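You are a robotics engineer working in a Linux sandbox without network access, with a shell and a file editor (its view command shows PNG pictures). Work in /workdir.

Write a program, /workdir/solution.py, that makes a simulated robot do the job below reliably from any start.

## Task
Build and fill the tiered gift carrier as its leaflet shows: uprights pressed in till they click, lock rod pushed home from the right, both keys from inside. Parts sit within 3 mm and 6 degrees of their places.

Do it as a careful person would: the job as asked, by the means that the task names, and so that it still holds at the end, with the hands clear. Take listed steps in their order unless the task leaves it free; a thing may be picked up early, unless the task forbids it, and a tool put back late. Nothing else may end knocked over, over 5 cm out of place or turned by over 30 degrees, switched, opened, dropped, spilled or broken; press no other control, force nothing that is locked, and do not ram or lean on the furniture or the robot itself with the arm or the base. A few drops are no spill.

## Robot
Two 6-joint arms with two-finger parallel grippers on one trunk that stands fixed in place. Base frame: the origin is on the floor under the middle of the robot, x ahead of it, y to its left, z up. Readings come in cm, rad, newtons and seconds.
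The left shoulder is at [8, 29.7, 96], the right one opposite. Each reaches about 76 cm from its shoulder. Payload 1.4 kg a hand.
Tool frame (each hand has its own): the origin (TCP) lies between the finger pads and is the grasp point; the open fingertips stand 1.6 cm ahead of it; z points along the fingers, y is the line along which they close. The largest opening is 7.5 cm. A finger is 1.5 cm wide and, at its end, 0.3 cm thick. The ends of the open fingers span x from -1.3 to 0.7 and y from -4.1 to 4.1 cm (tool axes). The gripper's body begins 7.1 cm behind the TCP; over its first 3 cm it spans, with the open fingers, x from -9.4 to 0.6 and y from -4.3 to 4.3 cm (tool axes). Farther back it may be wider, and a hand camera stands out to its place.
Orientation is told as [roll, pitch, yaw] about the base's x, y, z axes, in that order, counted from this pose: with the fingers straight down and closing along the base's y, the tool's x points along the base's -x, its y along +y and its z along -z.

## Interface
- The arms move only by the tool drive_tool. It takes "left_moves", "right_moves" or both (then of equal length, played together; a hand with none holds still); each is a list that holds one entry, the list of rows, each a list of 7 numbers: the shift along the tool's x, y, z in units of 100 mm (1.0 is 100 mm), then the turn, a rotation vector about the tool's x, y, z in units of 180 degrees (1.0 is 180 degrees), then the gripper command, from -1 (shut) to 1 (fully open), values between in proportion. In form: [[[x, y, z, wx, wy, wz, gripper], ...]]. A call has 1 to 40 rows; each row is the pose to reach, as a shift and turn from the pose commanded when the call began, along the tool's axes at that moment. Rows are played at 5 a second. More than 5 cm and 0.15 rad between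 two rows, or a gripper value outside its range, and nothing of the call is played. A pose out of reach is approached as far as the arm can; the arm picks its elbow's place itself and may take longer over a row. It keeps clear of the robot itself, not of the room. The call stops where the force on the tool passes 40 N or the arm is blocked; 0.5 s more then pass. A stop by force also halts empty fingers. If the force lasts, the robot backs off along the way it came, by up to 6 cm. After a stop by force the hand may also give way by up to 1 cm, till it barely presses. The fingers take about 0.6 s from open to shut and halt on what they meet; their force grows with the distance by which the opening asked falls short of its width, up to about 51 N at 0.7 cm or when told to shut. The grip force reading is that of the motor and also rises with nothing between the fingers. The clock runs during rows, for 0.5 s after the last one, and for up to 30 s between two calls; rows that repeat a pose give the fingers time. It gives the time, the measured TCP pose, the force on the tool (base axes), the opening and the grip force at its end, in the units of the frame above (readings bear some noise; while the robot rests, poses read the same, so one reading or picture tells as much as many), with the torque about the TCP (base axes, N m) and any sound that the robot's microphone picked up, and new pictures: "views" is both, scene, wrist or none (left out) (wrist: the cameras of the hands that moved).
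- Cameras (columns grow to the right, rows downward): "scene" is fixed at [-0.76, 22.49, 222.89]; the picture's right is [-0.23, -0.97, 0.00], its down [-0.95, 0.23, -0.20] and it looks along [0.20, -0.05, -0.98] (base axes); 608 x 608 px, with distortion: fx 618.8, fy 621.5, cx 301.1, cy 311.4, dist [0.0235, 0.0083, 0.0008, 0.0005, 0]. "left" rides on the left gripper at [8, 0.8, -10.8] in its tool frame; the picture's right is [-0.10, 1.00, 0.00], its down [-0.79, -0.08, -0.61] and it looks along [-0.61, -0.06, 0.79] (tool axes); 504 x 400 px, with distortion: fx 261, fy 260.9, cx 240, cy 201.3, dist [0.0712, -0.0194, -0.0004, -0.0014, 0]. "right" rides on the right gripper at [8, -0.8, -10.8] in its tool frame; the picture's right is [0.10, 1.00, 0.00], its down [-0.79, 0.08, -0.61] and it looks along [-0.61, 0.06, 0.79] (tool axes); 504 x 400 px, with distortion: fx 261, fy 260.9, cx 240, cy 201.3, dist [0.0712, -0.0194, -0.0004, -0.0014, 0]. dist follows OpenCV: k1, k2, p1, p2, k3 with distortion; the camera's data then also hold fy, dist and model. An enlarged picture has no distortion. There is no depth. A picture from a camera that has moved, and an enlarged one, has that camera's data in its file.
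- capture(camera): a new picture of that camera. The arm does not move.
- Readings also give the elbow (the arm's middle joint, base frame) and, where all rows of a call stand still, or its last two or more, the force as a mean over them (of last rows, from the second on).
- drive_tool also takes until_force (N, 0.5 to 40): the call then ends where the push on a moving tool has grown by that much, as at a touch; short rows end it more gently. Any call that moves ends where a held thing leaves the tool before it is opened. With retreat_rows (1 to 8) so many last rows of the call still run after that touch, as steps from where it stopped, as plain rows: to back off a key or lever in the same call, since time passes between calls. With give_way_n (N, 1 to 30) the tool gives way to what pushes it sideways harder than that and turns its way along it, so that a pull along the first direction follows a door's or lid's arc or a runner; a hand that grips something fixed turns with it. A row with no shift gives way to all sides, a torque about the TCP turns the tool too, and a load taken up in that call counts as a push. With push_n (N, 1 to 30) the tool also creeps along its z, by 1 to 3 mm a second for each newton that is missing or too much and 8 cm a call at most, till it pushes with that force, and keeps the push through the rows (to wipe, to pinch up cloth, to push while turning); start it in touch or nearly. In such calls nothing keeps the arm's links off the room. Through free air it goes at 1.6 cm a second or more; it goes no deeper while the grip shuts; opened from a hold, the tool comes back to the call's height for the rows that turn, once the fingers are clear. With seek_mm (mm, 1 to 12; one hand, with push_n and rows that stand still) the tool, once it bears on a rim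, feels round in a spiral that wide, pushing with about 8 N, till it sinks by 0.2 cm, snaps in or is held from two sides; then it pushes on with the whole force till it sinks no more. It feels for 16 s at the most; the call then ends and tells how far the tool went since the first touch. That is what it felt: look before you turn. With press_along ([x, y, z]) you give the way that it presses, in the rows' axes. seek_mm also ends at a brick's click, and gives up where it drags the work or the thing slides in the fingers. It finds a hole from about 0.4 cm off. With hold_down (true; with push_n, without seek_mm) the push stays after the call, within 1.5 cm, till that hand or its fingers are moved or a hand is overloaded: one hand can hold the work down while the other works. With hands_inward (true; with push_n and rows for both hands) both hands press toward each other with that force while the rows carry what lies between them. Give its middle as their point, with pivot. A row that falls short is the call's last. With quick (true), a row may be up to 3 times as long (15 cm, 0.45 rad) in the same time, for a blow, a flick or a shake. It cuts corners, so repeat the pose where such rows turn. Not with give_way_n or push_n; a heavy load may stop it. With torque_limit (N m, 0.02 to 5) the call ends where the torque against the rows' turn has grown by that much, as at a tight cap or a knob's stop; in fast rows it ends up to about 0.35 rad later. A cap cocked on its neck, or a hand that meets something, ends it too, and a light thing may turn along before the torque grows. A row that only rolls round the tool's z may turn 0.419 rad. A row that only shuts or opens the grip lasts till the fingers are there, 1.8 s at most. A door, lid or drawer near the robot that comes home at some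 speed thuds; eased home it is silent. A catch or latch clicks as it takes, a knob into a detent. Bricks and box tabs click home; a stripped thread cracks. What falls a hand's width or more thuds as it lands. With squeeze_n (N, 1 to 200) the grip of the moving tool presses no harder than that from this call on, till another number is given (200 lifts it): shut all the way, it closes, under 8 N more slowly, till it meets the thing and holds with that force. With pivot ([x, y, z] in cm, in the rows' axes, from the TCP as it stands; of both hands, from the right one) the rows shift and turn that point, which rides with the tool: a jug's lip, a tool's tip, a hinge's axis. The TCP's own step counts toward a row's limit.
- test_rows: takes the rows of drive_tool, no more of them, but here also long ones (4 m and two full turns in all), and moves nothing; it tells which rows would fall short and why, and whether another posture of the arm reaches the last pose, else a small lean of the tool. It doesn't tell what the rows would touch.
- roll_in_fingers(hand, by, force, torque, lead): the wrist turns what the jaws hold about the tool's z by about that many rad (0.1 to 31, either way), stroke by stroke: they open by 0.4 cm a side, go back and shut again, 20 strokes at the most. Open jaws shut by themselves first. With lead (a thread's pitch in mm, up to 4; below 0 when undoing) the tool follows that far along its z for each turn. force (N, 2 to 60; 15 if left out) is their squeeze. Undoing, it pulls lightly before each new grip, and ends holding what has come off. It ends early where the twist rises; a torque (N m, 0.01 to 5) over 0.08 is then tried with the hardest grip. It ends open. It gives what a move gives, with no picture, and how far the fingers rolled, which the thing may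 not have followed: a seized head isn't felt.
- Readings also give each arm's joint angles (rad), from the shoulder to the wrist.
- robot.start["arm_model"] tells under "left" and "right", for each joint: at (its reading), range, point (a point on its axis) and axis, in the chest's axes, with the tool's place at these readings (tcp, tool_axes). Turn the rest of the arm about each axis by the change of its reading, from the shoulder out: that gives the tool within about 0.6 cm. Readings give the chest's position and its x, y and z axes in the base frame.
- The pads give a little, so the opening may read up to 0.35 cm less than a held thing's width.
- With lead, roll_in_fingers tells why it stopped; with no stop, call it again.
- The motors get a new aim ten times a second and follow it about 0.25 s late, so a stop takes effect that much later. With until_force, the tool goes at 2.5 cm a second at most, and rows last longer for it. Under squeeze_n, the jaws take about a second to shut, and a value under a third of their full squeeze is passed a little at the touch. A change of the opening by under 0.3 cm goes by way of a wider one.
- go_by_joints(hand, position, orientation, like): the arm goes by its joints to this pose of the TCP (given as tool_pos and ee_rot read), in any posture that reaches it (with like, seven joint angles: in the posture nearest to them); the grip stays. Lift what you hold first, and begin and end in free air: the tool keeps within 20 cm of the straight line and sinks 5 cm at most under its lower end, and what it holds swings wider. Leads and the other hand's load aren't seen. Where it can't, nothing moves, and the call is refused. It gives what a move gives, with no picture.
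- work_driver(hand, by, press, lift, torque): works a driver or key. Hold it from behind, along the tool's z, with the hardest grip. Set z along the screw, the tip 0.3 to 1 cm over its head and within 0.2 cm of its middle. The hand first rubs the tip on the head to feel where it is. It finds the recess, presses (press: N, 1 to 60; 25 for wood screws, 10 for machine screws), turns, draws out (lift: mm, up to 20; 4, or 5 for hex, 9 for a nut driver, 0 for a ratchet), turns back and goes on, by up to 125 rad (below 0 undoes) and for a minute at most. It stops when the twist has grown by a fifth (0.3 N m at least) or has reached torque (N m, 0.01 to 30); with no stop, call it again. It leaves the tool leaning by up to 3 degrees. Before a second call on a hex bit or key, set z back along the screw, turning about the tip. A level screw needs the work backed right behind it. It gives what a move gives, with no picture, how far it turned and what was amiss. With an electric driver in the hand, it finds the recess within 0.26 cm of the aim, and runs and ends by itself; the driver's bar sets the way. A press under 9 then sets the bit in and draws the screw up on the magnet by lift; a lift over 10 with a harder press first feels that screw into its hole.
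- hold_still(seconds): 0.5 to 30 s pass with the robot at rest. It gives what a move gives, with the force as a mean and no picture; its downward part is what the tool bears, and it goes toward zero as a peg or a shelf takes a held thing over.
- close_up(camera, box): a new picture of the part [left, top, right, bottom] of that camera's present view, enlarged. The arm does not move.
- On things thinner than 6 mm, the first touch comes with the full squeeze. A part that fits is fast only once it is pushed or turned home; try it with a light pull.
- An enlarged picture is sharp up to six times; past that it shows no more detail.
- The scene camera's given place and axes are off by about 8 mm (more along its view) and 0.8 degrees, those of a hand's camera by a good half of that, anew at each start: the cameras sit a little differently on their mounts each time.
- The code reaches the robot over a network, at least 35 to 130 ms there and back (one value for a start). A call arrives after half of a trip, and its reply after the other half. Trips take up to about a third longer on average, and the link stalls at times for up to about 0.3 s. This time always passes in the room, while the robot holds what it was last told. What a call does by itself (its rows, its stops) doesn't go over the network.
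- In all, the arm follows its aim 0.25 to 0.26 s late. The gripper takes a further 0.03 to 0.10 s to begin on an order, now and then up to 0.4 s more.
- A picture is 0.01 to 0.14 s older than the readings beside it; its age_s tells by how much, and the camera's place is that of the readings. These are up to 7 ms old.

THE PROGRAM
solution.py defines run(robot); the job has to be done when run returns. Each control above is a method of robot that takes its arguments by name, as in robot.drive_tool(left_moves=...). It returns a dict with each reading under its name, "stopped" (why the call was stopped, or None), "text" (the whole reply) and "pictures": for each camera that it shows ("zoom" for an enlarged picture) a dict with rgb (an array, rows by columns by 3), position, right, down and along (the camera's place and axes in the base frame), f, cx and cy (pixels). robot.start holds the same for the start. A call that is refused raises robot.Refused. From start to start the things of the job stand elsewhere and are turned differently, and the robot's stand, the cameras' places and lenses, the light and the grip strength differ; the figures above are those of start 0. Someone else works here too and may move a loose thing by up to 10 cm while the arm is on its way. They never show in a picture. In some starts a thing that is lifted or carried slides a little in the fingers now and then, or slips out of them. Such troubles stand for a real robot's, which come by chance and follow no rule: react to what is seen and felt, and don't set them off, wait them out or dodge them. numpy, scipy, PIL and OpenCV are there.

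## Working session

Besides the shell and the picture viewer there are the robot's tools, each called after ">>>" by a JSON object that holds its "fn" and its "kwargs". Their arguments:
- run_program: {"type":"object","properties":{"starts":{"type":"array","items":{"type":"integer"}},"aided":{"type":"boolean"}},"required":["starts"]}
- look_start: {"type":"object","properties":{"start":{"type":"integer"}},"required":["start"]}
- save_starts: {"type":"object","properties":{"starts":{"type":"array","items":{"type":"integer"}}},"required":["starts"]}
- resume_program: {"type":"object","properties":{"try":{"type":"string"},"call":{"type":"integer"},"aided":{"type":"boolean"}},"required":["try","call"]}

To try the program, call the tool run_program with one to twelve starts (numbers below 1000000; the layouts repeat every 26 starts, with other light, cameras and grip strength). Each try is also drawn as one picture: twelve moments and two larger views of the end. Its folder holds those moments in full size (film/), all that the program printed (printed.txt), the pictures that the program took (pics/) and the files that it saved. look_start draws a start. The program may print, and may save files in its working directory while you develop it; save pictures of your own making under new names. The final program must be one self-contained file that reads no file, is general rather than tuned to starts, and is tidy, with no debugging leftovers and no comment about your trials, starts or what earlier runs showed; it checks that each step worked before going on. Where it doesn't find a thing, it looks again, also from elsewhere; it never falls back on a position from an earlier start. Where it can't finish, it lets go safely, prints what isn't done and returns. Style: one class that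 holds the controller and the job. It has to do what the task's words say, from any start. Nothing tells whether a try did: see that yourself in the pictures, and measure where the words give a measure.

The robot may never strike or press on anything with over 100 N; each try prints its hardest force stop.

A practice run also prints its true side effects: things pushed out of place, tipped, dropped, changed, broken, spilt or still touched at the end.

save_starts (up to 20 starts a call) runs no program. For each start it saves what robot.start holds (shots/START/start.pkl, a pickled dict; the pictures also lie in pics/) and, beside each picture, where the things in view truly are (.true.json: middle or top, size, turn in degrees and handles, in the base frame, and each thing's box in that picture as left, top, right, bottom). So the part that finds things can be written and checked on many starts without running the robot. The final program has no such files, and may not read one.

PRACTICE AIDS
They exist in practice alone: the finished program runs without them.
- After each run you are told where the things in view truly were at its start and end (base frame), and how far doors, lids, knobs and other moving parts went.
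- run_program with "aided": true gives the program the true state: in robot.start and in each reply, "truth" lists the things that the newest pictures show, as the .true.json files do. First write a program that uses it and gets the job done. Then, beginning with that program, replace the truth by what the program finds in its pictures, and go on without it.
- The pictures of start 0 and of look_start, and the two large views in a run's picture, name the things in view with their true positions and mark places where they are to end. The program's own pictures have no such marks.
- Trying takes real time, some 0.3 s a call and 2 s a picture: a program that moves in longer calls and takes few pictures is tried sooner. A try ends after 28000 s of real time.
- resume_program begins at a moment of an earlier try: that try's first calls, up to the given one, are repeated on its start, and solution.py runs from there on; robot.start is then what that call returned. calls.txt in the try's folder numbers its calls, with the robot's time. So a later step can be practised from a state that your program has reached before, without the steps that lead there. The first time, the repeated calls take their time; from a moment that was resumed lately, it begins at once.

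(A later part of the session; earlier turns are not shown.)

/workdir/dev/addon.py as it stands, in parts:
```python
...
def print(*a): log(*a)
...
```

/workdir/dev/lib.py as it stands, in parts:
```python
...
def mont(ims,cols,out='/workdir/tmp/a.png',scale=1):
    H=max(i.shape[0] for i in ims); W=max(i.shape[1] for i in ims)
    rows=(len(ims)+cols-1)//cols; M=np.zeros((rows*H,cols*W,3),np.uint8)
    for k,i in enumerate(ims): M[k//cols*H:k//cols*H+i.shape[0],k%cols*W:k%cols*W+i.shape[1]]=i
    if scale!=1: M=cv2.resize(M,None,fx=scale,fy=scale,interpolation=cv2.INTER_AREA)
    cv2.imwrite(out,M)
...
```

```bash
cd /workdir && W=200 ./lg 025_start0 486 580 | grep -v "^[a-z]" | sed -E 's/ op [0-9./]+//; s/cmd \[[^]]*\] got \[[^]]*\]//' | head -120; cat dev/tr.py
```

```text
0 >survey
487 mv r 32  lead [-.01 .10 -.01] F [-1.5 -3.3 -1.2] 
488 see right f351 0.4s upright:.81/117(1.0) upright:.76/83(1.2) slotted:.82/353(0.9) finger:.90/128(1.1) finger:.75/137(0.5) finger:.79/135(0.3) lid:.21/1(0.5)
488 see right f351 0.3s upright:.81/117(1.0) upright:.76/83(1.2) slotted:.82/352(0.9) finger:.90/128(1.1) finger:.75/137(0.5) finger:.77/136(2.2) lid:.21/1(0.5)
488 >line_up right middle tea finger [.00 .00 11.70] 
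489 see scene f2962 0.6s base:.97/188(0.6) upright:.75/19(0.9) round:.95/54(0.8) slotted:.96/100(0.6) bar:.98/318(0.0)
490 see right f266 0.2s upright:.83/144(0.1) upright:.75/144(0.0) slotted:.80/379(0.1) finger:.84/105(0.0) finger:.68/111(0.1) finger:.78/115(0.0) lid:.69/122(0.3) rod:.63/28(0.4)
490 see right f266 0.6s upright:.83/144(0.1) upright:.75/144(0.0) slotted:.80/379(0.1) finger:.84/104(0.0) finger:.68/111(0.1) finger:.77/115(0.1) lid:.69/122(0.3) rod:.63/28(0.4)
490 off [-.10 -.12 -.02][-.63 -.37 -.09] held [1.55 -.00 2.56][-103.43 -103.54 38.66]
490 >line_up right middle tea finger [.00 .00 8.00] 
491 mv r 2  lead [.11 .01 -.12] F [-1.5 -3.7 -1.3] 
492 mv r 1  lead [.09 .03 .04] F [-1.2 -1.7 -0.1] 
493 see scene f3058 0.2s base:.97/145(0.0) upright:.82/20(0.1) upright:.57/14(0.0) round:.96/34(0.1) slotted:.96/112(0.0) finger:.95/15(0.0) bar:.99/341(0.0)
494 see right f266 0.7s upright:.81/112(1.7) upright:.83/132(1.4) round:.76/56(1.5) slotted:.76/334(1.5) finger:.88/64(1.6) finger:.93/64(1.5) finger:.75/81(0.1) lid:.49/9(2.1) rod:.79/9(1.7)
494 see right f266 0.5s upright:.81/112(1.7) upright:.85/132(1.4) round:.76/56(1.5) slotted:.76/335(1.5) finger:.89/63(1.6) finger:.93/64(1.5) finger:.72/81(5.4) lid:.49/9(2.1) rod:.79/9(1.7)
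494 off [.10 .06 -.18][-.06 .28 .28] held [1.55 -.00 2.55][-103.49 -103.59 38.63]
494 >advance right [37.71 12.21 83.52] 
495 mv r 1  lead [.07 -.04 -.01] F [0.3 0.8 2.3] nose[-.06 .00 .82][-.04 -.06 -.11]
496 mv r 1  lead [-.18 -.18 -.61] F [-0.9 1.2 2.9] nose[-.23 .25 .76][.76 .87 -.17]
497 mv r 1  lead [-.35 -.33 -.97] F [ 0.4 1.9 -0.1] nose[-.23 .17 .76][.74 .82 .08]
498 mv r 1  lead [-.54 -.49 -.99] F [0.3 0. 1.7] nose[-.21 .16 .75][.35 .77 -.37]
499 mv r 1  lead [-.66 -.50 -1.03] F [0.6 0.3 0.7] nose[-.10 .03 .79][-.01 -.02 .04]
500 mv r 1  lead [-.54 -.56 -.98] F [-0.9 -0.3 1.6] nose[-.11 .01 .78][-.01 -.02 .04]
501 mv r 1  lead [-.64 -.80 -1.01] F [0.7 1.3 1.5] nose[-.06 .08 .79][.05 .11 .04]
502 mv r 1  lead [-.77 -.82 -.99] F [0.2 2.2 3.7] nose[-.11 -.11 .78][.06 .28 .19]
503 mv r 1  lead [-.41 -.50 -.82] F [-0.5 -0.8 0.1] nose[.17 -.20 .62][-.66 -.28 -.10]
504 mv r 1  lead [-.13 -.64 -1.01] F [-0.5 0.7 3.3] nose[.18 -.11 .65][-.57 -.37 .24]
505 mv r 1  lead [-.22 -.63 -1.01] F [0.4 1.8 3.2] nose[.11 -.25 .67][-.13 .21 .21]
506 mv r 1  lead [.17 -.27 -.89] F [-2.2 -4. 1.5] nose[.09 -.35 .59][-.47 -.89 .19]
507 mv r 1  lead [.32 -.19 -1.04] F [-0.4 0.4 3.7] nose[.12 -.14 .68][-.18 -.78 -.09]
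508 mv r 1  lead [.29 -.14 -.99] F [0.6 3.1 3.2] nose[.04 .04 .72][.07 -.06 -.06]
509 mv r 1  lead [.28 -.07 -.90] F [-0.4 -0.4 2.7] nose[.08 .02 .67][.07 -.06 -.06]
510 mv r 1  lead [.24 .07 -.92] F [-0.4 0.1 2.9] nose[.05 -.02 .65][.07 -.06 -.06]
511 mv r 1  lead [.37 .18 -.94] F [-1.4 -1. 3.6] nose[.07 .04 .65][.06 -.14 -.02]
512 mv r 1  lead [.32 .03 -.94] F [-1.2 -1.4 1.7] nose[.05 .05 .65][.06 -.14 -.02]
513 mv r 1  lead [.16 .06 -.96] F [ 0.5 -0.4 1.6] nose[-.05 -.08 .67][.01 -.19 .05]
514 mv r 1  lead [.27 .33 -.86] F [-2.8 -3.5 2.9] nose[.05 .08 .60][-.06 -.26 -.03]
515 mv r 1  lead [.33 .12 -.99] F [-1.6 -0.9 3.8] nose[.03 .12 .66][.13 .41 .13]
516 mv r 1  lead [.04 .02 -.94] F [-0.7 -0.3 1.8] nose[-.03 -.07 .65][.06 .50 -.21]
517 mv r 1  lead [.12 .32 -.87] F [-0.7 -2.2 1. ] nose[-.04 -.05 .59][-.20 -.60 -.06]
518 mv r 1  lead [.34 .16 -.97] F [-2.6 -0.8 3.7] nose[.01 .17 .65][-.03 -.18 -.02]
519 mv r 1  lead [.22 .27 -.24] F [-0.8 -1.7 -0.4] nose[.10 .30 .67][-.21 -.25 -.10]
519 <advance False
520 mv r 2  lead [.01 .13 .28] F [ 0.5 -0.2 -0.9] 
520 >line_up right middle tea finger [.00 .00 8.00] 
521 see scene f3034 0.7s base:.97/145(0.1) upright:.68/16(0.1) upright:.70/14(0.1) round:.92/34(0.1) slotted:.97/112(0.0) finger:.98/16(0.1) bar:.98/340(0.0)
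522 see right f266 0.6s upright:.84/108(1.4) upright:.79/130(1.3) round:.81/55(1.5) slotted:.80/324(1.3) finger:.91/65(1.4) finger:.95/62(1.4) finger:.73/78(0.3) rod:.67/3(1.3)
522 see right f266 0.6s upright:.84/108(1.4) upright:.79/130(1.3) round:.81/55(1.5) slotted:.80/324(1.3) finger:.91/65(1.4) finger:.95/62(1.4) finger:.80/77(3.2) rod:.67/3(1.3)
522 off [-.06 -.10 -.47][.60 .42 .07] held [1.57 .00 2.51][-103.25 -103.29 39.06]
522 >advance right [37.72 12.21 83.50] 
523 mv r 1  lead [-.01 .11 .04] F [2.2 3.6 0.9] nose[-.02 -.01 .72][-.17 .07 .20]
524 mv r 1  lead [.05 .05 -.31] F [0.9 0.1 0.5] nose[-.07 -.06 .61][.29 .34 -.25]
525 mv r 1  lead [-.00 .01 -.65] F [-0.5 -1.1 2.2] nose[-.07 .05 .59][.24 .26 .13]
526 mv r 1  lead [-.06 -.04 -.70] F [-1.7 -2.6 1.2] nose[-.06 .05 .56][.12 .10 .02]
527 mv r 1  lead [-.11 -.09 -.76] F [-1. -0.7 1.6] nose[-.06 .04 .59][.12 .10 .02]
528 mv r 1  lead [-.10 -.10 -.71] F [-1. -3.3 1.5] nose[-.10 -.09 .57][.13 .10 .14]
529 mv r 1  lead [-.08 -.02 -.79] F [-0.3 0.4 1.8] nose[.00 .14 .64][.13 .23 .02]
530 mv r 1  lead [-.19 -.16 -.69] F [0.2 0.1 0.3] nose[.05 .09 .59][-.30 -.08 -.08]
531 mv r 1  lead [-.30 -.16 -.75] F [ 1. -1.3 2.4] nose[-.07 -.13 .60][.01 .07 .09]
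532 mv r 1  lead [-.08 .02 -.70] F [-0.9 -1.1 0.9] nose[-.01 -.03 .57][.00 -.10 -.06]
533 mv r 1  lead [-.05 -.18 -.78] F [-0.3 2.1 3.5] nose[.05 .14 .62][.11 .07 -.02]
534 mv r 1  lead [-.35 -.26 -.75] F [-0.1 1. 2.6] nose[-.03 -.05 .63][.26 .52 -.05]
535 mv r 1  lead [-.23 .08 -.66] F [-1.4 -2. 0.8] nose[.01 -.10 .58][-.22 -.71 -.14]
536 mv r 1  lead [-.01 -.07 -.74] F [0.6 2.9 3.2] nose[.03 .17 .63][-.24 -.41 .13]
537 mv r 1  lead [.06 -.10 -.08] F [1.2 2.7 0.9] nose[.02 .10 .71][-.23 -.28 .13]
537 <advance False
538 mv r 1  lead [.05 .21 .47] F [-0.5 -0.7 -0.5] 
538 >line_up right middle tea finger [.00 .00 8.00] 
539 mv r 1  lead [.14 .19 .46] F [-0.2 -0.4 -1.1] 
540 see scene f3034 0.8s base:.95/134(0.1) upright:.77/16(0.1) upright:.79/15(0.3) round:.95/30(0.3) slotted:.98/115(0.0) finger:.98/17(0.1) bar:.98/340(0.0)
541 see right f266 0.7s upright:.80/113(0.3) upright:.71/139(0.5) round:.81/54(0.5) slotted:.78/339(0.4) finger:.89/66(0.4) finger:.95/66(0.4) finger:.81/82(1.0) lid:.39/3(0.3) rod:.88/15(0.8)
541 see right f266 0.7s upright:.80/113(0.4) upright:.70/139(0.5) round:.81/54(0.5) slotted:.78/338(0.4) finger:.89/66(0.4) finger:.95/66(0.5) finger:.83/83(2.0) lid:.39/3(0.3) rod:.86/15(0.8)
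541 off [.01 .19 .03][.54 .36 -.09] held [1.63 .01 2.42][-102.93 -103.26 39.31]
541 >advance right [37.81 12.18 83.47] 
542 mv r 1  lead [.19 .20 .71] F [ 0.8 0.5 -0.9] nose[.05 -.07 .75][-.14 -.16 -.16]
543 mv r 1  lead [.32 .20 .05] F [-1. 0.1 3.9] nose[.01 -.14 .66][-.15 -.07 .03]
544 mv r 1  lead [.33 .15 -.31] F [-1.1 -1. 4. ] nose[-.07 -.01 .67][.09 .13 .00]
545 mv r 1  lead [.29 .12 -.34] F [0.2 0.5 2.4] nose[-.04 .03 .72][.04 .26 -.06]
546 mv r 1  lead [.29 .14 -.25] F [-0.5 0. 1.7] nose[-.08 -.08 .67][.04 .25 .06]
547 mv r 1  lead [.41 .13 -.31] F [-1.2 -1.7 0.9] nose[-.06 .03 .68][.08 .13 .12]
548 mv r 1  lead [.31 -.06 -.31] F [0.2 0.7 2.4] nose[-.01 .09 .68][.20 .21 .03]
549 mv r 1  lead [.13 .01 -.29] F [-0.7 -0.6 -0.4] nose[-.02 -.05 .66][.02 .05 .09]
550 mv r 1  lead [.20 .24 -.29] F [-1.8 -3.7 -0.4] nose[.02 .12 .64][.05 -.33 .03]
551 mv r 1  lead [.22 .00 -.34] F [-0.3 1.1 2.4] nose[.01 .14 .68][.00 .14 .05]
552 mv r 1  lead [-.08 -.12 -.36] F [0.5 1.9 0.9] nose[-.07 -.07 .72][.16 .60 .07]
553 mv r 1  lead [.05 .13 -.21] F [-1.6 -4. 0.8] nose[-.09 -.12 .64][-.20 -.60 -.21]
554 mv r 1  lead [.28 -.03 -.39] F [1. 2.3 3.4] nose[.02 .17 .75][-.02 -.14 -.24]
555 mv r 1  lead [.28 -.04 .28] F [-1.4 -1.6 -1.4] nose[.01 .17 .88][-.03 -.26 -.18]
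555 <advance False
556 mv r 2  lead [.06 .15 .56] F [-0.6 -0.7 -0.8] 
556 >line_up right middle tea finger [.00 .00 8.00] 
557 see scene f3034 0.7s base:.91/132(0.1) upright:.79/14(0.1) upright:.78/15(0.2) round:.96/28(0.2) slotted:.97/116(0.2) finger:.98/17(0.1) bar:.98/341(0.0)
558 see right f266 0.7s upright:.86/113(0.3) upright:.89/136(0.3) round:.82/53(0.4) slotted:.80/333(0.3) finger:.86/66(0.3) finger:.97/64(0.3) finger:.82/80(0.4) lid:.39/2(0.4) rod:.90/10(0.3)
558 see right f266 0.6s upright:.86/113(0.3) upright:.88/136(0.3) round:.82/53(0.4) slotted:.80/333(0.3) finger:.87/65(0.3) finger:.97/64(0.3) finger:.82/80(1.0) lid:.39/2(0.3) rod:.90/10(0.3)
558 off [.03 .18 -.05][.48 .39 -.21] held [1.65 .01 2.38][-102.75 -103.23 39.48]
558 >advance right [37.85 12.18 83.46] 
559 mv r 1  lead [.19 .16 .58] F [ 0.8 1.7 -1.3] nose[.05 -.16 .89][-.42 -.17 -.36]
560 mv r 1  lead [.27 .15 -.03] F [0.5 1.8 2.1] nose[-.03 -.08 .79][.26 .64 .44]
561 mv r 1  lead [.29 .18 -.27] F [-0.4 -1.7 1.1] nose[.02 -.02 .67][.06 .11 .10]
562 mv r 1  lead [.27 .23 -.43] F [-2.3 -2.9 1.9] nose[.03 .03 .67][.06 .11 .10]
563 mv r 1  lead [.28 .20 -.44] F [-0.2 -1. 1.1] nose[-.01 -.01 .69][-.07 -.30 -.07]
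564 mv r 1  lead [.28 .18 -.41] F [-1. -0.1 0.4] nose[-.01 -.01 .69][-.07 -.30 -.07]
565 mv r 1  lead [.24 .25 -.40] F [-0.5 0.4 2.2] nose[-.02 -.03 .68][.06 .11 .03]
566 mv r 1  lead [.31 .36 -.35] F [-2.8 -4.3 2. ] nose[.05 .09 .62][.05 -.01 -.08]
567 mv r 1  lead [.23 .21 -.45] F [-0.9 -0.7 1.8] nose[.03 .08 .66][.06 .07 -.06]
568 mv r 1  lead [.08 .21 -.44] F [-0.4 0.5 2.7] nose[-.08 -.09 .68][.06 .11 .03]
569 mv r 1  lead [.29 .39 -.39] F [-1.2 -2.4 0.7] nose[-.03 -.03 .66][.05 .03 -.04]
570 mv r 1  lead [.35 .17 -.46] F [0.3 0.7 2.1] nose[.05 .11 .70][.06 .03 -.16]
571 mv r 1  lead [.16 -.00 -.43] F [ 0.2 -0.7 2.9] nose[-.10 -.17 .69][.18 .36 .21]
572 mv r 1  lead [.21 .32 -.35] F [-1.9 -2.8 -0.6] nose[-.03 -.03 .63][-.17 -.63 .01]
573 mv r 1  lead [.46 .16 -.50] F [1.2 2. 2.4] nose[.03 .14 .73][-.10 -.25 -.04]
574 mv r 1  lead [.42 .21 .30] F [-0.2 0.4 0.2] nose[.06 .17 .73][-.34 -.23 .00]
574 <advance False
575 mv r 2  lead [.03 .20 .73] F [-0.3 0. -0.1] 
575 >back_out right middle tea finger 
576 mv r 1  lead [.22 .25 .79] F [-1.3 -3. -1.4] 
577 mv r 5  lead [.24 .11 .67] F [1.4 2.8 0.4] 
577 SETBACK it does not go in
577 SETBACK it does not go in
577 >recover
# tr.py run name n0 n1 : true poses in the base's frame
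exec(open('/workdir/dev/lib.py').read()); import sys
R=raw(sys.argv[1]); B=None
for e in R:
    T=e.get('r',{}).get('truth') if e['name']!='aim' else None
    if not T: continue
    for t in T:
        if t['name']=='carrier base': B=flat(*t['centre'][:2],74,t['yaw']*DEG)
    if B is not None and int(sys.argv[3])<=e['n']<=int(sys.argv[4]):
        out=[]
        for t in T:
            if sys.argv[2] in t['name']:
                p=apply(inverse(B),t['centre'])
                if np.hypot(*p[:2])<float(os.environ.get('R',13)): out.append('%s y%.0f z%s'%(np.round(p,2),(t['yaw']-yaw_of(B)/DEG+90)%180-90,np.round(np.array(t['foot_top_z'])-74,2)))
        print(e['n'],e['kw'].get('camera'),' | '.join(out))
```

```bash
cd /workdir && python3 dev/tr.py 025_start0 finger 480 580 | cut -c1-220; grep -n "plan (" runs/025_start0/log.txt | sed -n 9,13p; python3 - <<'E'
exec(open('/workdir/dev/lib.py').read())
import inspect
print(open('/workdir/dev/lib.py').read())
E
```

```text
480 None [-4.51  0.14  7.8 ] y0 z[6.7 8.9] | [4.57 0.07 7.8 ] y0 z[6.7 8.9]
481 right [-4.51  0.14  7.8 ] y0 z[6.7 8.9] | [4.57 0.07 7.8 ] y0 z[6.7 8.9]
482 None [-4.51  0.14  7.8 ] y0 z[6.7 8.9] | [4.57 0.07 7.8 ] y0 z[6.7 8.9]
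483 None [-4.51  0.14  7.8 ] y0 z[6.7 8.9] | [4.57 0.07 7.8 ] y0 z[6.7 8.9]
484 None [-4.51  0.14  7.8 ] y0 z[6.7 8.9] | [4.57 0.07 7.8 ] y0 z[6.7 8.9]
485 right [-4.51  0.14  7.8 ] y0 z[6.7 8.9] | [4.57 0.07 7.8 ] y0 z[6.7 8.9]
486 None [-4.51  0.14  7.8 ] y0 z[6.7 8.9] | [ 7.64  9.43 21.7 ] y-15 z[20.1 23.3] | [4.57 0.07 7.8 ] y0 z[6.7 8.9]
487 None [-4.51  0.14  7.8 ] y0 z[6.7 8.9] | [ 0.1   0.02 12.8 ] y0 z[11.7 14. ] | [4.57 0.07 7.8 ] y0 z[6.7 8.9]
488 right [-4.51  0.14  7.8 ] y0 z[6.7 8.9] | [ 0.1   0.02 12.8 ] y0 z[11.7 13.9] | [4.57 0.07 7.8 ] y0 z[6.7 8.9]
489 scene [-4.51  0.14  7.8 ] y0 z[6.7 8.9] | [ 0.1   0.02 12.8 ] y0 z[11.7 14. ] | [4.57 0.07 7.8 ] y0 z[6.7 8.9]
490 right [-4.51  0.14  7.8 ] y0 z[6.7 8.9] | [ 0.1   0.02 12.8 ] y0 z[11.7 14. ] | [4.57 0.07 7.8 ] y0 z[6.7 8.9]
491 None [-4.51  0.14  7.8 ] y0 z[6.7 8.9] | [-0.06 -0.22  9.3 ] y1 z[ 8.1 10.4] | [4.57 0.07 7.8 ] y0 z[6.7 8.9]
492 None [-4.51  0.14  7.8 ] y0 z[6.7 8.9] | [-0.06 -0.22  9.  ] y1 z[ 7.8 10.2] | [4.57 0.07 7.8 ] y0 z[6.7 8.9]
493 scene [-4.51  0.14  7.8 ] y0 z[6.7 8.9] | [-0.06 -0.22  9.  ] y1 z[ 7.8 10.2] | [4.57 0.07 7.8 ] y0 z[6.7 8.9]
494 right [-4.51  0.14  7.8 ] y0 z[6.7 8.9] | [-0.06 -0.22  9.  ] y1 z[ 7.8 10.2] | [4.57 0.07 7.8 ] y0 z[6.7 8.9]
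495 None [-4.51  0.14  7.8 ] y0 z[6.7 8.9] | [-0.06 -0.22  8.7 ] y0 z[7.5 9.9] | [4.57 0.07 7.8 ] y0 z[6.7 8.9]
496 None [-4.51  0.14  7.8 ] y0 z[6.7 8.9] | [-0.2  -0.04  8.6 ] y0 z[7.5 9.7] | [4.57 0.07 7.8 ] y0 z[6.7 8.9]
497 None [-4.51  0.14  7.8 ] y0 z[6.7 8.9] | [-0.2  -0.04  8.6 ] y0 z[7.5 9.7] | [4.57 0.07 7.8 ] y0 z[6.7 8.9]
498 None [-4.51  0.14  7.8 ] y0 z[6.7 8.9] | [-0.2  -0.04  8.6 ] y0 z[7.5 9.8] | [4.57 0.07 7.8 ] y0 z[6.7 8.9]
499 None [-4.51  0.14  7.8 ] y0 z[6.7 8.9] | [-0.08 -0.12  8.7 ] y0 z[7.5 9.8] | [4.57 0.07 7.8 ] y0 z[6.7 8.9]
500 None [-4.51  0.14  7.8 ] y0 z[6.7 8.9] | [-0.08 -0.12  8.7 ] y0 z[7.5 9.8] | [4.57 0.07 7.8 ] y0 z[6.7 8.9]
501 None [-4.51  0.14  7.8 ] y0 z[6.7 8.9] | [-0.08 -0.12  8.7 ] y0 z[7.5 9.8] | [4.57 0.07 7.8 ] y0 z[6.7 8.9]
502 None [-4.51  0.14  7.8 ] y0 z[6.7 8.9] | [-0.08 -0.12  8.7 ] y0 z[7.5 9.8] | [4.57 0.07 7.8 ] y0 z[6.7 8.9]
503 None [-4.51  0.14  7.8 ] y0 z[6.7 8.9] | [ 0.08 -0.39  8.5 ] y0 z[7.3 9.7] | [4.57 0.07 7.8 ] y0 z[6.7 8.9]
504 None [-4.51  0.14  7.8 ] y0 z[6.7 8.9] | [ 0.06 -0.29  8.5 ] y1 z[7.3 9.7] | [4.57 0.07 7.8 ] y0 z[6.7 8.9]
505 None [-4.51  0.14  7.8 ] y0 z[6.7 8.9] | [ 0.06 -0.29  8.5 ] y0 z[7.4 9.7] | [4.57 0.07 7.8 ] y0 z[6.7 8.9]
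506 None [-4.51  0.14  7.8 ] y0 z[6.7 8.9] | [ 0.06 -0.29  8.5 ] y0 z[7.3 9.8] | [4.57 0.07 7.8 ] y0 z[6.7 8.9]
507 None [-4.51  0.14  7.8 ] y0 z[6.7 8.9] | [ 0.06 -0.29  8.6 ] y0 z[7.3 9.8] | [4.57 0.07 7.8 ] y0 z[6.7 8.9]
508 None [-4.51  0.14  7.8 ] y0 z[6.7 8.9] | [-0.06 -0.22  8.5 ] y0 z[7.4 9.7] | [4.57 0.07 7.8 ] y0 z[6.7 8.9]
509 None [-4.51  0.14  7.8 ] y0 z[6.7 8.9] | [-0.06 -0.22  8.5 ] y0 z[7.4 9.7] | [4.57 0.07 7.8 ] y0 z[6.7 8.9]
510 None [-4.51  0.14  7.8 ] y0 z[6.7 8.9] | [-0.06 -0.22  8.5 ] y0 z[7.4 9.7] | [4.57 0.07 7.8 ] y0 z[6.7 8.9]
511 None [-4.51  0.14  7.8 ] y0 z[6.7 8.9] | [-0.06 -0.22  8.5 ] y0 z[7.4 9.7] | [4.57 0.07 7.8 ] y0 z[6.7 8.9]
512 None [-4.51  0.14  7.8 ] y0 z[6.7 8.9] | [-0.06 -0.22  8.5 ] y0 z[7.4 9.7] | [4.57 0.07 7.8 ] y0 z[6.7 8.9]
513 None [-4.51  0.14  7.8 ] y0 z[6.7 8.9] | [-0.06 -0.22  8.5 ] y0 z[7.4 9.7] | [4.57 0.07 7.8 ] y0 z[6.7 8.9]
514 None [-4.51  0.14  7.8 ] y0 z[6.7 8.9] | [-0.06 -0.22  8.5 ] y0 z[7.4 9.7] | [4.57 0.07 7.8 ] y0 z[6.7 8.9]
515 None [-4.51  0.14  7.8 ] y0 z[6.7 8.9] | [-0.06 -0.22  8.5 ] y0 z[7.3 9.7] | [4.57 0.07 7.8 ] y0 z[6.7 8.9]
516 None [-4.51  0.14  7.8 ] y0 z[6.7 8.9] | [ 0.02 -0.1   8.5 ] y0 z[7.3 9.7] | [4.57 0.07 7.8 ] y0 z[6.7 8.9]
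517 None [-4.51  0.14  7.8 ] y0 z[6.7 8.9] | [-0.08 -0.12  8.5 ] y0 z[7.3 9.8] | [4.57 0.07 7.8 ] y0 z[6.7 8.9]
518 None [-4.51  0.14  7.8 ] y0 z[6.7 8.9] | [-0.08 -0.12  8.5 ] y0 z[7.3 9.7] | [4.57 0.07 7.8 ] y0 z[6.7 8.9]
519 None [-4.51  0.14  7.8 ] y0 z[6.7 8.9] | [0.  0.  8.5] y0 z[7.3 9.7] | [4.57 0.07 7.8 ] y0 z[6.7 8.9]
520 None [-4.51  0.14  7.8 ] y0 z[6.7 8.9] | [0.1  0.02 8.7 ] y0 z[7.4 9.9] | [4.57 0.07 7.8 ] y0 z[6.7 8.9]
521 scene [-4.51  0.14  7.8 ] y0 z[6.7 8.9] | [0.1  0.02 8.7 ] y0 z[7.4 9.9] | [4.57 0.07 7.8 ] y0 z[6.7 8.9]
522 right [-4.51  0.14  7.8 ] y0 z[6.7 8.9] | [0.1  0.02 8.7 ] y0 z[7.4 9.9] | [4.57 0.07 7.8 ] y0 z[6.7 8.9]
523 None [-4.51  0.14  7.8 ] y0 z[6.7 8.9] | [ 0.02 -0.1   8.5 ] y0 z[7.3 9.7] | [4.57 0.07 7.8 ] y0 z[6.7 8.9]
524 None [-4.51  0.14  7.8 ] y0 z[6.7 8.9] | [-0.08 -0.12  8.6 ] y0 z[7.4 9.7] | [4.57 0.07 7.8 ] y0 z[6.7 8.9]
525 None [-4.51  0.14  7.8 ] y0 z[6.7 8.9] | [-0.08 -0.12  8.5 ] y0 z[7.4 9.7] | [4.57 0.07 7.8 ] y0 z[6.7 8.9]
526 None [-4.51  0.14  7.8 ] y0 z[6.7 8.9] | [-0.08 -0.12  8.5 ] y0 z[7.4 9.7] | [4.57 0.07 7.8 ] y0 z[6.7 8.9]
527 None [-4.51  0.14  7.8 ] y0 z[6.7 8.9] | [-0.08 -0.12  8.5 ] y0 z[7.4 9.7] | [4.57 0.07 7.8 ] y0 z[6.7 8.9]
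528 None [-4.51  0.14  7.8 ] y0 z[6.7 8.9] | [-0.08 -0.12  8.5 ] y0 z[7.4 9.7] | [4.57 0.07 7.8 ] y0 z[6.7 8.9]
529 None [-4.51  0.14  7.8 ] y0 z[6.7 8.9] | [-0.08 -0.12  8.5 ] y0 z[7.4 9.7] | [4.57 0.07 7.8 ] y0 z[6.7 8.9]
530 None [-4.51  0.14  7.8 ] y0 z[6.7 8.9] | [-0.06 -0.22  8.5 ] y0 z[7.3 9.7] | [4.57 0.07 7.8 ] y0 z[6.7 8.9]
531 None [-4.51  0.14  7.8 ] y0 z[6.7 8.9] | [-0.06 -0.22  8.5 ] y0 z[7.3 9.7] | [4.57 0.07 7.8 ] y0 z[6.7 8.9]
532 None [-4.51  0.14  7.8 ] y0 z[6.7 8.9] | [-0.06 -0.22  8.5 ] y0 z[7.3 9.7] | [4.57 0.07 7.8 ] y0 z[6.7 8.9]
533 None [-4.51  0.14  7.8 ] y0 z[6.7 8.9] | [-0.06 -0.22  8.5 ] y0 z[7.3 9.7] | [4.57 0.07 7.8 ] y0 z[6.7 8.9]
534 None [-4.51  0.14  7.8 ] y0 z[6.7 8.9] | [-0.06 -0.22  8.6 ] y0 z[7.4 9.7] | [4.57 0.07 7.8 ] y0 z[6.7 8.9]
535 None [-4.51  0.14  7.8 ] y0 z[6.7 8.9] | [-0.06 -0.22  8.5 ] y0 z[7.3 9.8] | [4.57 0.07 7.8 ] y0 z[6.7 8.9]
536 None [-4.51  0.14  7.8 ] y0 z[6.7 8.9] | [-0.08 -0.12  8.5 ] y0 z[7.3 9.7] | [4.57 0.07 7.8 ] y0 z[6.7 8.9]
537 None [-4.51  0.14  7.8 ] y0 z[6.7 8.9] | [-0.08 -0.12  8.5 ] y0 z[7.3 9.7] | [4.57 0.07 7.8 ] y0 z[6.7 8.9]
538 None [-4.51  0.14  7.8 ] y0 z[6.7 8.9] | [ 0.06 -0.29  8.5 ] y0 z[7.3 9.7] | [4.57 0.07 7.8 ] y0 z[6.7 8.9]
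539 None [-4.51  0.14  7.8 ] y0 z[6.7 8.9] | [ 0.04 -0.2   9.1 ] y0 z[ 7.9 10.4] | [4.57 0.07 7.8 ] y0 z[6.7 8.9]
540 scene [-4.51  0.14  7.8 ] y0 z[6.7 8.9] | [ 0.04 -0.2   9.1 ] y0 z[ 7.9 10.4] | [4.57 0.07 7.8 ] y0 z[6.7 8.9]
541 right [-4.51  0.14  7.8 ] y0 z[6.7 8.9] | [ 0.04 -0.2   9.2 ] y0 z[ 7.9 10.4] | [4.57 0.07 7.8 ] y0 z[6.7 8.9]
542 None [-4.51  0.14  7.8 ] y0 z[6.7 8.9] | [ 0.04 -0.2   8.5 ] y0 z[7.3 9.7] | [4.57 0.07 7.8 ] y0 z[6.7 8.9]
543 None [-4.51  0.14  7.8 ] y0 z[6.7 8.9] | [ 0.04 -0.2   8.5 ] y0 z[7.3 9.7] | [4.57 0.07 7.8 ] y0 z[6.7 8.9]
544 None [-4.51  0.14  7.8 ] y0 z[6.7 8.9] | [-0.08 -0.12  8.5 ] y0 z[7.3 9.7] | [4.57 0.07 7.8 ] y1 z[6.7 8.9]
545 None [-4.51  0.14  7.8 ] y0 z[6.7 8.9] | [-0.08 -0.12  8.5 ] y0 z[7.3 9.7] | [4.57 0.07 7.8 ] y1 z[6.7 8.9]
546 None [-4.51  0.14  7.8 ] y0 z[6.7 8.9] | [-0.08 -0.12  8.5 ] y0 z[7.4 9.7] | [4.57 0.07 7.8 ] y1 z[6.7 8.9]
547 None [-4.51  0.14  7.8 ] y0 z[6.7 8.9] | [-0.08 -0.12  8.5 ] y0 z[7.4 9.7] | [4.57 0.07 7.8 ] y1 z[6.7 8.9]
548 None [-4.51  0.14  7.8 ] y0 z[6.7 8.9] | [-0.08 -0.12  8.5 ] y0 z[7.4 9.7] | [4.57 0.07 7.8 ] y1 z[6.7 8.9]
549 None [-4.51  0.14  7.8 ] y0 z[6.7 8.9] | [-0.08 -0.12  8.5 ] y0 z[7.4 9.7] | [4.57 0.07 7.8 ] y1 z[6.7 8.9]
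550 None [-4.61  0.12  7.8 ] y0 z[6.7 8.9] | [-0.08 -0.12  8.5 ] y0 z[7.3 9.7] | [4.57 0.07 7.8 ] y1 z[6.7 8.9]
551 None [-4.61  0.12  7.8 ] y0 z[6.7 8.9] | [-0.08 -0.12  8.5 ] y0 z[7.3 9.7] | [4.57 0.07 7.8 ] y1 z[6.7 8.9]
552 None [-4.61  0.12  7.8 ] y0 z[6.7 8.9] | [-0.08 -0.12  8.5 ] y0 z[7.4 9.7] | [4.57 0.07 7.8 ] y1 z[6.7 8.9]
553 None [-4.61  0.12  7.8 ] y0 z[6.7 8.9] | [-0.08 -0.12  8.5 ] y0 z[7.3 9.8] | [4.57 0.07 7.8 ] y1 z[6.7 8.9]
554 None [-4.61  0.12  7.8 ] y0 z[6.7 8.9] | [-0.1  -0.02  8.5 ] y0 z[7.3 9.7] | [4.57 0.07 7.8 ] y1 z[6.7 8.9]
555 None [-4.61  0.12  7.8 ] y0 z[6.7 8.9] | [-0.1  -0.02  8.7 ] y0 z[7.5 9.9] | [4.57 0.07 7.8 ] y1 z[6.7 8.9]
556 None [-4.61  0.12  7.8 ] y0 z[6.7 8.9] | [-0.08 -0.12  9.  ] y0 z[ 7.8 10.3] | [4.57 0.07 7.8 ] y1 z[6.7 8.9]
557 scene [-4.61  0.12  7.8 ] y0 z[6.7 8.9] | [-0.08 -0.12  9.  ] y0 z[ 7.8 10.3] | [4.57 0.07 7.8 ] y1 z[6.7 8.9]
558 right [-4.61  0.12  7.8 ] y0 z[6.7 8.9] | [-0.08 -0.12  9.  ] y0 z[ 7.8 10.3] | [4.57 0.07 7.8 ] y1 z[6.7 8.9]
559 None [-4.61  0.12  7.8 ] y0 z[6.7 8.9] | [ 0.04 -0.2   8.6 ] y0 z[7.4 9.9] | [4.57 0.07 7.8 ] y1 z[6.7 8.9]
560 None [-4.61  0.12  7.8 ] y0 z[6.7 8.9] | [-0.08 -0.12  8.6 ] y1 z[7.4 9.7] | [4.57 0.07 7.8 ] y1 z[6.7 8.9]
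561 None [-4.61  0.12  7.8 ] y0 z[6.7 8.9] | [-0.08 -0.12  8.5 ] y1 z[7.4 9.7] | [4.57 0.07 7.8 ] y1 z[6.7 8.9]
562 None [-4.61  0.12  7.8 ] y0 z[6.7 8.9] | [-0.08 -0.12  8.5 ] y1 z[7.4 9.7] | [4.57 0.07 7.8 ] y1 z[6.7 8.9]
563 None [-4.61  0.12  7.8 ] y0 z[6.7 8.9] | [-0.08 -0.12  8.5 ] y0 z[7.3 9.7] | [4.57 0.07 7.8 ] y1 z[6.7 8.9]
564 None [-4.61  0.12  7.8 ] y0 z[6.7 8.9] | [-0.08 -0.12  8.5 ] y0 z[7.3 9.7] | [4.57 0.07 7.8 ] y1 z[6.7 8.9]
565 None [-4.61  0.12  7.8 ] y0 z[6.7 8.9] | [-0.08 -0.12  8.5 ] y0 z[7.3 9.7] | [4.57 0.07 7.8 ] y1 z[6.7 8.9]
566 None [-4.61  0.12  7.8 ] y0 z[6.7 8.9] | [-0.08 -0.12  8.5 ] y0 z[7.3 9.7] | [4.57 0.07 7.8 ] y1 z[6.7 8.9]
567 None [-4.61  0.12  7.8 ] y0 z[6.7 8.9] | [-0.08 -0.12  8.5 ] y0 z[7.3 9.7] | [4.57 0.07 7.8 ] y1 z[6.7 8.9]
568 None [-4.61  0.12  7.8 ] y0 z[6.7 8.9] | [-0.08 -0.12  8.5 ] y0 z[7.3 9.7] | [4.57 0.07 7.8 ] y1 z[6.7 8.9]
569 None [-4.61  0.12  7.8 ] y0 z[6.7 8.9] | [-0.1  -0.02  8.5 ] y0 z[7.3 9.7] | [4.57 0.07 7.8 ] y1 z[6.7 8.9]
570 None [-4.61  0.12  7.8 ] y0 z[6.7 8.9] | [-0.1  -0.02  8.5 ] y0 z[7.3 9.7] | [4.57 0.07 7.8 ] y1 z[6.7 8.9]
571 None [-4.61  0.12  7.8 ] y0 z[6.7 8.9] | [-0.1  -0.02  8.5 ] y0 z[7.3 9.7] | [4.57 0.07 7.8 ] y1 z[6.7 8.9]
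572 None [-4.61  0.12  7.8 ] y0 z[6.7 8.9] | [-0.1  -0.02  8.5 ] y0 z[7.3 9.8] | [4.57 0.07 7.8 ] y1 z[6.7 8.9]
573 None [-4.61  0.12  7.8 ] y0 z[6.7 8.9] | [-0.1  -0.02  8.5 ] y1 z[7.3 9.7] | [4.57 0.07 7.8 ] y1 z[6.7 8.9]
574 None [-4.61  0.12  7.8 ] y0 z[6.7 8.9] | [-0.1  -0.02  8.5 ] y1 z[7.3 9.7] | [4.57 0.07 7.8 ] y1 z[6.7 8.9]
575 None [-4.61  0.12  7.8 ] y0 z[6.7 8.9] | [ 0.02 -0.1   8.9 ] y0 z[ 7.6 10.1] | [4.57 0.07 7.8 ] y1 z[6.7 8.9]
576 None [-4.61  0.12  7.8 ] y0 z[6.7 8.9] | [ 0.02 -0.1   9.  ] y0 z[ 7.8 10.3] | [4.57 0.07 7.8 ] y1 z[6.7 8.9]
577 None [-4.61  0.12  7.8 ] y0 z[6.7 8.9] | [-0.1  -0.02 12.8 ] y0 z[11.6 14.1] | [4.57 0.07 7.8 ] y1 z[6.7 8.9]
578 scene [-4.61  0.12  7.8 ] y0 z[6.7 8.9] | [-0.1  -0.02 12.9 ] y0 z[11.7 14.1] | [4.57 0.07 7.8 ] y1 z[6.7 8.9]
579 scene [-4.61  0.12  7.8 ] y0 z[6.7 8.9] | [-0.1  -0.02 12.9 ] y0 z[11.7 14.1] | [4.57 0.07 7.8 ] y1 z[6.7 8.9]
580 scene [-4.61  0.12  7.8 ] y0 z[6.7 8.9] | [-0.1  -0.02 12.9 ] y0 z[11.7 14.1] | [4.57 0.07 7.8 ] y1 z[6.7 8.9]
439: 279  464.7  495     plan ('left', 'cost 1.02', '', 'w', 4.18, 'z', '[0.64 -0.20 -0.74]')
498: 314  510.7  549     plan ('right', 'cost 0.33', '', 'w', 0.45, 'z', '[0.59 -0.03 -0.81]')
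563: 360  577.6  618     plan ('left', 'cost 1.57', '', 'w', 2.97, 'z', '[-0.16 -0.73 -0.67]')
628: 403  647.7  685     plan ('right', 'cost 2.19', '', 'w', 2.97, 'z', '[0.08 0.66 -0.74]')
732: 474  740.4  777     plan ('right', 'cost 0.77', '', 'w', 2.97, 'z', '[0.12 -0.66 -0.74]')
import glob,pickle,time,os
for _f in sorted(glob.glob('/workdir/src/[a-e]_*.py')): exec(compile(open(_f).read(),_f,'exec'))
np.set_printoptions(precision=3,suppress=True,linewidth=170)
def load(pat): return pickle.load(open(sorted(glob.glob(pat))[0],'rb'))
def draw(view,bodies,others=(),col=(0,255,0),im=None,s=1,res=True):
    if im is None:
        im=(255*(view.rgb[...,::-1]/255.)**0.7).astype(np.uint8)
        im=cv2.resize(im,None,fx=s,fy=s,interpolation=cv2.INTER_CUBIC) if s!=1 else im.copy()
    e=visible_edges(view,bodies,others) if bodies else None
    if e is None or len(e.owner)==0: return im
    st,tr=edge_steps(view,e,1.5)
    for u,a,b in zip(e.pixels,st,tr):
        c=col if (not res or (abs(a)<1.5 and b>0.5)) else (0,0,255)
        cv2.circle(im,tuple(np.round(((u+0.5)*s-0.5)*16).astype(int)),12,c,-1,cv2.LINE_AA,4)
    return im
def mont(ims,cols,out='/workdir/tmp/a.png',scale=1):
    H=max(i.shape[0] for i in ims); W=max(i.shape[1] for i in ims)
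    rows=(len(ims)+cols-1)//cols; M=np.zeros((rows*H,cols*W,3),np.uint8)
    for k,i in enumerate(ims): M[k//cols*H:k//cols*H+i.shape[0],k%cols*W:k%cols*W+i.shape[1]]=i
    if scale!=1: M=cv2.resize(M,None,fx=scale,fy=scale,interpolation=cv2.INTER_AREA)
    cv2.imwrite(out,M)
def from_truth(t):
    x,y,z=t['centre']; a=t['yaw']*DEG; n=t['name']; z0=t['foot_top_z'][0]
    k={'carrier base':'base','round-welled tray':'round','slotted tray':'slotted','little tea tin':'tin','wrapped tea finger':'finger','carrier lid':'lid','lock rod':'rod','carrier handle bar':'bar','brass handle key':'key','carrier upright':'upright'}.get(n)
    if k is None: return None
    F=flat(x,y,z0,a)
    if k=='rod': F=flat(x,y,z,a)@pose((0,0,0),turn(-Y*1.35*DEG))@pose((8.75,0,0))
    if k=='key': F=F@pose((-0.45,0,0))
    if k=='upright': F=flat(x,y,z,a)@pose((0,0,0),turn(Y*math.pi/2))@pose((0,0,-8.15))
    return k,F
def tool_pose(r,h): return pose(r[h+'_tool_pos'],Rotation.from_euler('xyz',r[h+'_ee_rot']).as_matrix()@np.diag([-1.,1,-1]))
def hand_bodies(S,T,op): return [(S['jaw1'],T@pose(Y*op/2)),(S['jaw0'],T@pose(-Y*op/2)),(S['palm'],T)]
def view_of(p): return make_view(p,camera_frame(p))
def raw(run):
    out=[]; f=open(sorted(glob.glob('/workdir/runs/%s*/raw.pkl'%run))[0],'rb')
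    try:
        while True: out.append(pickle.load(f))
    except EOFError: return out
def scatter(x,y,c=None,size=230,title=''):
    im=np.full((size,size,3),255,np.uint8); mx,my=np.abs(x).max()*1.05+1e-9,np.abs(y).max()*1.05+1e-9
    cv2.line(im,(size//2,0),(size//2,size),(200,200,200)); cv2.line(im,(0,size//2),(size,size//2),(200,200,200)); cv2.rectangle(im,(0,0),(size-1,size-1),(0,0,0))
    for k,(a,b) in enumerate(zip(x,y)): cv2.circle(im,(int(size/2*(1+a/mx)),int(size/2*(1-b/my))),2,(0,0,255) if c is not None and c[k] else (160,0,0),-1)
    cv2.putText(im,'%s x%.3g y%.3g'%(title,mx,my),(3,12),0,0.4,(0,0,0)); return im
```

```bash
cd /workdir && W=200 ./lg 025_start0 474 487 | grep -v "^[a-z]" | cut -c1-200; python3 - <<'E'
exec(open('/workdir/dev/lib.py').read())
mont([cv2.imread('/workdir/runs/025_start0/v%04d.jpg'%n) for n in (481,485,488,494)],2)
E
ls runs/025_start0/ | grep -E "v04[7-9]"
```

```text
0 >survey
474 >do middle tea finger
474 >attempt middle tea finger
474 >choose middle tea finger 
474 plan ('right', 'cost .77', '', 'w', 2.97, 'z', '[.12 -.66 -.74]')
474 >take finger
474 >park left
474 >travel right [39.12 -28.47 80.50] 
475 mv r 1 cmd [.00 .00 .00] got [.00 .01 .01] lead [.02 .23 .57] F [-0.1 0. -0.2] op 3.94/3.97 
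477 mv r 31 cmd [6.01 -37.97 -7.45] got [6.15 -37.57 -6.69] lead [-.12 -.17 -.19] F [ 0.2 0.7 -1.2] op 3.94/3.97 
478 see right f266 0.1s finger:.79/107(1.3) key:.97/18(0.5)
479 see right f472 0.1s finger:.78/163(0.3) key:.29/29(0.1)
479 see right f472 0.2s finger:.84/163(1.0) key:.29/29(0.1)
480 mv r 4 cmd [.29 -2.26 -2.53] got [.30 -2.26 -2.56] lead [-.12 -.17 -.17] F [1. 1.4 0.6] op 3.94/3.97 
481 see right f422 0.1s finger:.78/148(0.5) key:.91/32(0.7)
481 see right f422 0.1s finger:.81/148(0.6) key:.94/32(1.0)
482 mv r 3 cmd [.27 -1.39 -1.48] got [.26 -1.46 -1.49] lead [-.12 -.10 -.15] F [ 0.9 0.7 -0.4] op 3.94/3.97 
483 mv r 1 cmd [.00 .00 .00] got [.01 -.03 .04] lead [-.13 -.07 -.19] F [0.7 0.3 0.4] op 2.90/.00 squeeze_n 
484 mv r 4 cmd [-.02 -.02 3.01] got [-.42 -.10 2.34] lead [.27 .01 .48] F [ 0.6 1. -1.3] op 2.90/.00 
485 see right f366 0.1s finger:.84/137(2.5)
485 see right f366 0.1s finger:.85/137(2.9)
485 >insert finger middle tea finger
485 >travel right [37.64 12.17 88.51]
487 mv r 32 cmd [-2.64 45.02 9.81] got [-2.36 44.93 10.30] lead [-.01 .10 -.01] F [-1.5 -3.3 -1.2] op 2.90/.00 
v0472.jpg
v0473.jpg
v0478.jpg
v0479.jpg
v0481.jpg
v0485.jpg
v0488.jpg
v0489.jpg
v0490.jpg
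v0493.jpg
v0494.jpg
```

View /workdir/tmp/a.png

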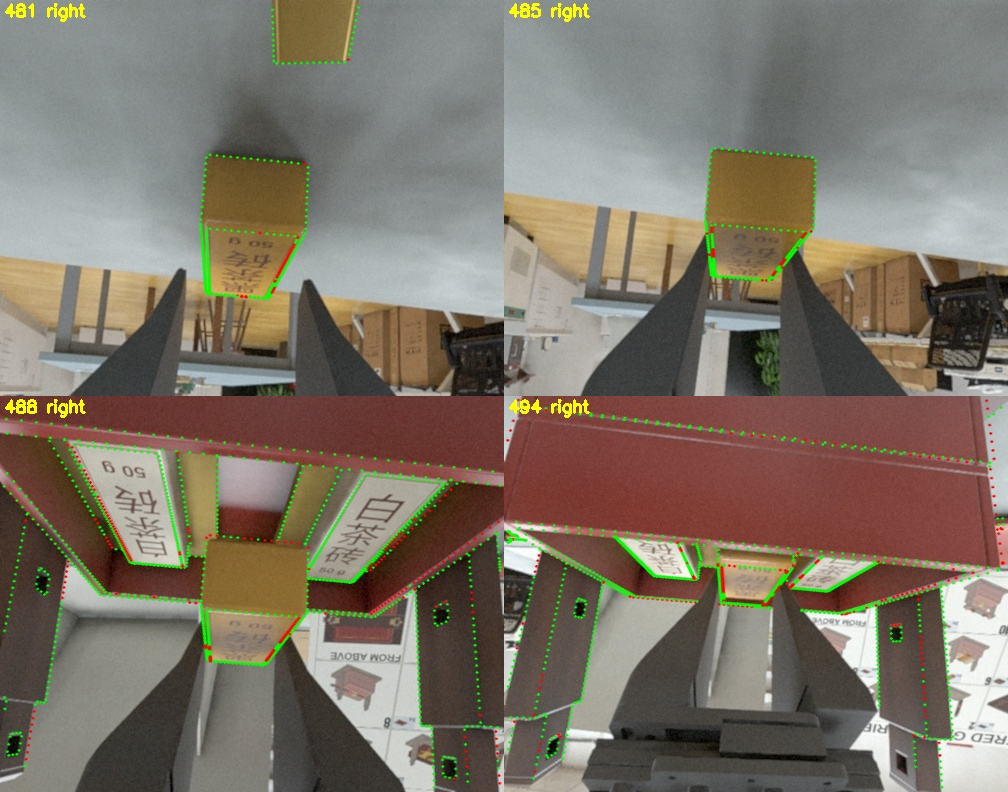

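```bash
cd /workdir && f() { W=200 ./lg $1 $2 $3 | grep -v "^[a-z]" | grep -v " see " | sed -E 's/ op [0-9./]+//; s/cmd \[[^]]*\] got \[[^]]*\]//; s/held.*//'; }; f 025_start11 118 160; python3 dev/tr.py 025_start11 round 122 152 | cut -c1-120 | awk 'NR%3==1'
```

```text
0 >survey
118 >line_up left round-welled tray [.00 .00 20.80] 
119 mv l 1  lead [.42 -.45 1.00] F [ 2.3 -1. -1.9] 
121 off [.03 -.18 -.27][-.60 .37 -.09] 
121 >line_up left round-welled tray [.00 .00 19.20] 
122 mv l 1  lead [.38 -.54 .97] F [ 2.5 -2.7 -2. ] 
123 mv l 1  lead [.35 -.58 1.11] F [ 0.9 0. -1.1] 
125 off [-.06 .02 -.16][.24 .14 -.00] 
125 >advance left [31.91 -4.83 81.12] 
126 mv l 1  lead [.39 -.56 1.09] F [ 1. -0.7 -2.2] nose[.01 -.02 15.93][.15 .15 -.01]
127 mv l 1  lead [.43 -.59 1.12] F [ 0. -1. -1.] nose[-.02 -.06 15.22][-.13 -.08 -.10]
128 mv l 2  lead [.58 -.56 .90] F [ 0.1 0.1 -0.8] nose[.05 -.15 14.08][.00 -.15 -.13]
129 mv l 4  lead [.26 -.22 -.20] F [-1.2 1.9 1.9] nose[.49 .39 12.77][1.30 -1.65 -.02]
130 mv l 1  lead [.10 .22 -.43] F [ 0.7 -0.1 0.8] nose[.57 .19 12.86][.91 -1.34 -.19]
131 mv l 1  lead [-.17 .61 -.42] F [ 1. -1.6 0.9] nose[.47 .26 12.98][.41 -.72 -.18]
132 mv l 1  lead [-.48 .90 -.34] F [ 0.9 -2.2 0.5] nose[.37 .31 13.05][.32 -.60 -.07]
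133 mv l 1  lead [-.63 1.15 -.28] F [ 2. -4.1 -1.3] nose[.20 .21 13.09][.18 -.37 -.17]
134 mv l 1  lead [-.62 1.16 -.25] F [ 2.9 -2.8 -0.8] nose[.00 -.16 13.12][.17 -.19 -.21]
135 mv l 1  lead [-.31 .74 -.26] F [-1.7 0. -1.6] nose[-.29 -.33 13.13][-.56 .77 -.10]
136 mv l 1  lead [.11 .59 -.31] F [ 1.5 -2.8 1.5] nose[-.31 -.23 13.11][-.71 .67 -.02]
137 mv l 1  lead [.12 .51 -.38] F [ 0.2 -0.9 1.9] nose[-.33 -.20 13.15][-.17 .40 .05]
138 mv l 1  lead [.17 -.00 -.32] F [-0.6 0.5 -0.3] nose[-.28 -.21 13.10][-.30 .41 .08]
139 mv l 1  lead [.63 -.25 -.35] F [-0.7 -1.2 1.5] nose[-.27 -.15 13.02][-.78 1.06 .03]
140 mv l 1  lead [.68 -.11 -.55] F [-0.7 -0.5 4.1] nose[-.28 -.06 13.18][.32 -.04 .15]
141 mv l 1  lead [.38 -.41 -.32] F [-1.4 1.4 1.8] nose[-.17 -.09 13.11][-.01 .21 .66]
142 mv l 1  lead [.44 -.42 .22] F [-0.9 0.4 -1.3] nose[-.17 -.15 13.21][-.01 .21 .54]
142 <advance False
143 mv l 5  lead [.42 -.54 1.47] F [-1.6 0.7 -2. ] 
143 >line_up left round-welled tray [.00 .00 19.20] 
144 mv l 1  lead [.39 -.56 1.31] F [-1.1 0.4 -2.7] 
147 mv l 1  lead [.44 -.55 1.18] F [ 1.4 -0.3 -1.5] 
149 off [.06 .06 .19][.07 -.01 -.73] 
149 >advance left [31.59 -5.04 81.11] 
150 mv l 1  lead [.39 -.52 1.05] F [ 0.5 -1.2 -1.4] nose[.06 .05 16.37][.03 -.23 -.12]
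151 mv l 1  lead [.55 -.55 1.18] F [-0.4 1.6 -2.8] nose[-.08 -.13 15.68][.09 .16 .27]
152 mv l 2  lead [.55 -.55 .59] F [ 0.4 -0.4 -1. ] nose[-.02 .01 15.02][.18 -.13 .25]
153 mv l 3  lead [.52 -.62 .53] F [-0.6 1. 0.2] nose[-.05 .04 13.15][.13 -.26 .13]
154 mv l 4  lead [-.06 .13 -1.75] F [-2.2 1.3 8.8] nose[1.01 .62 12.55][1.61 -2.58 -.05]
155 mv l 2  lead [-.65 .79 -1.17] F [-1. 1.1 0.1] nose[.81 .56 12.69][1.40 -2.27 -.05]
156 mv l 2  lead [-.94 1.42 -1.06] F [ 1.1 -1.5 0.8] nose[.73 .25 12.82][.72 -1.12 -.27]
157 mv l 1  lead [-.41 .77 -.21] F [-1.7 -1.2 -1.4] nose[-.09 -.35 12.66][-1.08 1.00 -.68]
157 <advance False
158 mv l 7  lead [.58 -.51 1.46] F [-1.1 0.1 -2.1] 
158 >line_up left round-welled tray [.00 .00 19.20] 
122 None [-0.01 -0.1  21.4 ] y0 z[19.  23.7]
125 left [ 0.   0.  21.3] y0 z[19.  23.6]
128 None [ 0.09 -0.11 19.2 ] y0 z[16.9 21.4]
131 None [-0.07  0.31 18.1 ] y-3 z[15.6 20.6]
134 None [-0.09  0.11 18.2 ] y-2 z[15.8 20.6]
137 None [-0.1   0.01 18.2 ] y-2 z[16.  20.5]
140 None [-0.09  0.11 18.3 ] y-2 z[16.  20.6]
143 None [ 0.03  0.3  20.9 ] y-1 z[18.6 23.2]
146 left [ 0.13  0.29 21.6 ] y-2 z[19.3 24. ]
149 left [ 0.01  0.1  21.6 ] y0 z[19.3 23.8]
152 None [-0.01 -0.1  20.1 ] y1 z[17.8 22.3]
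```

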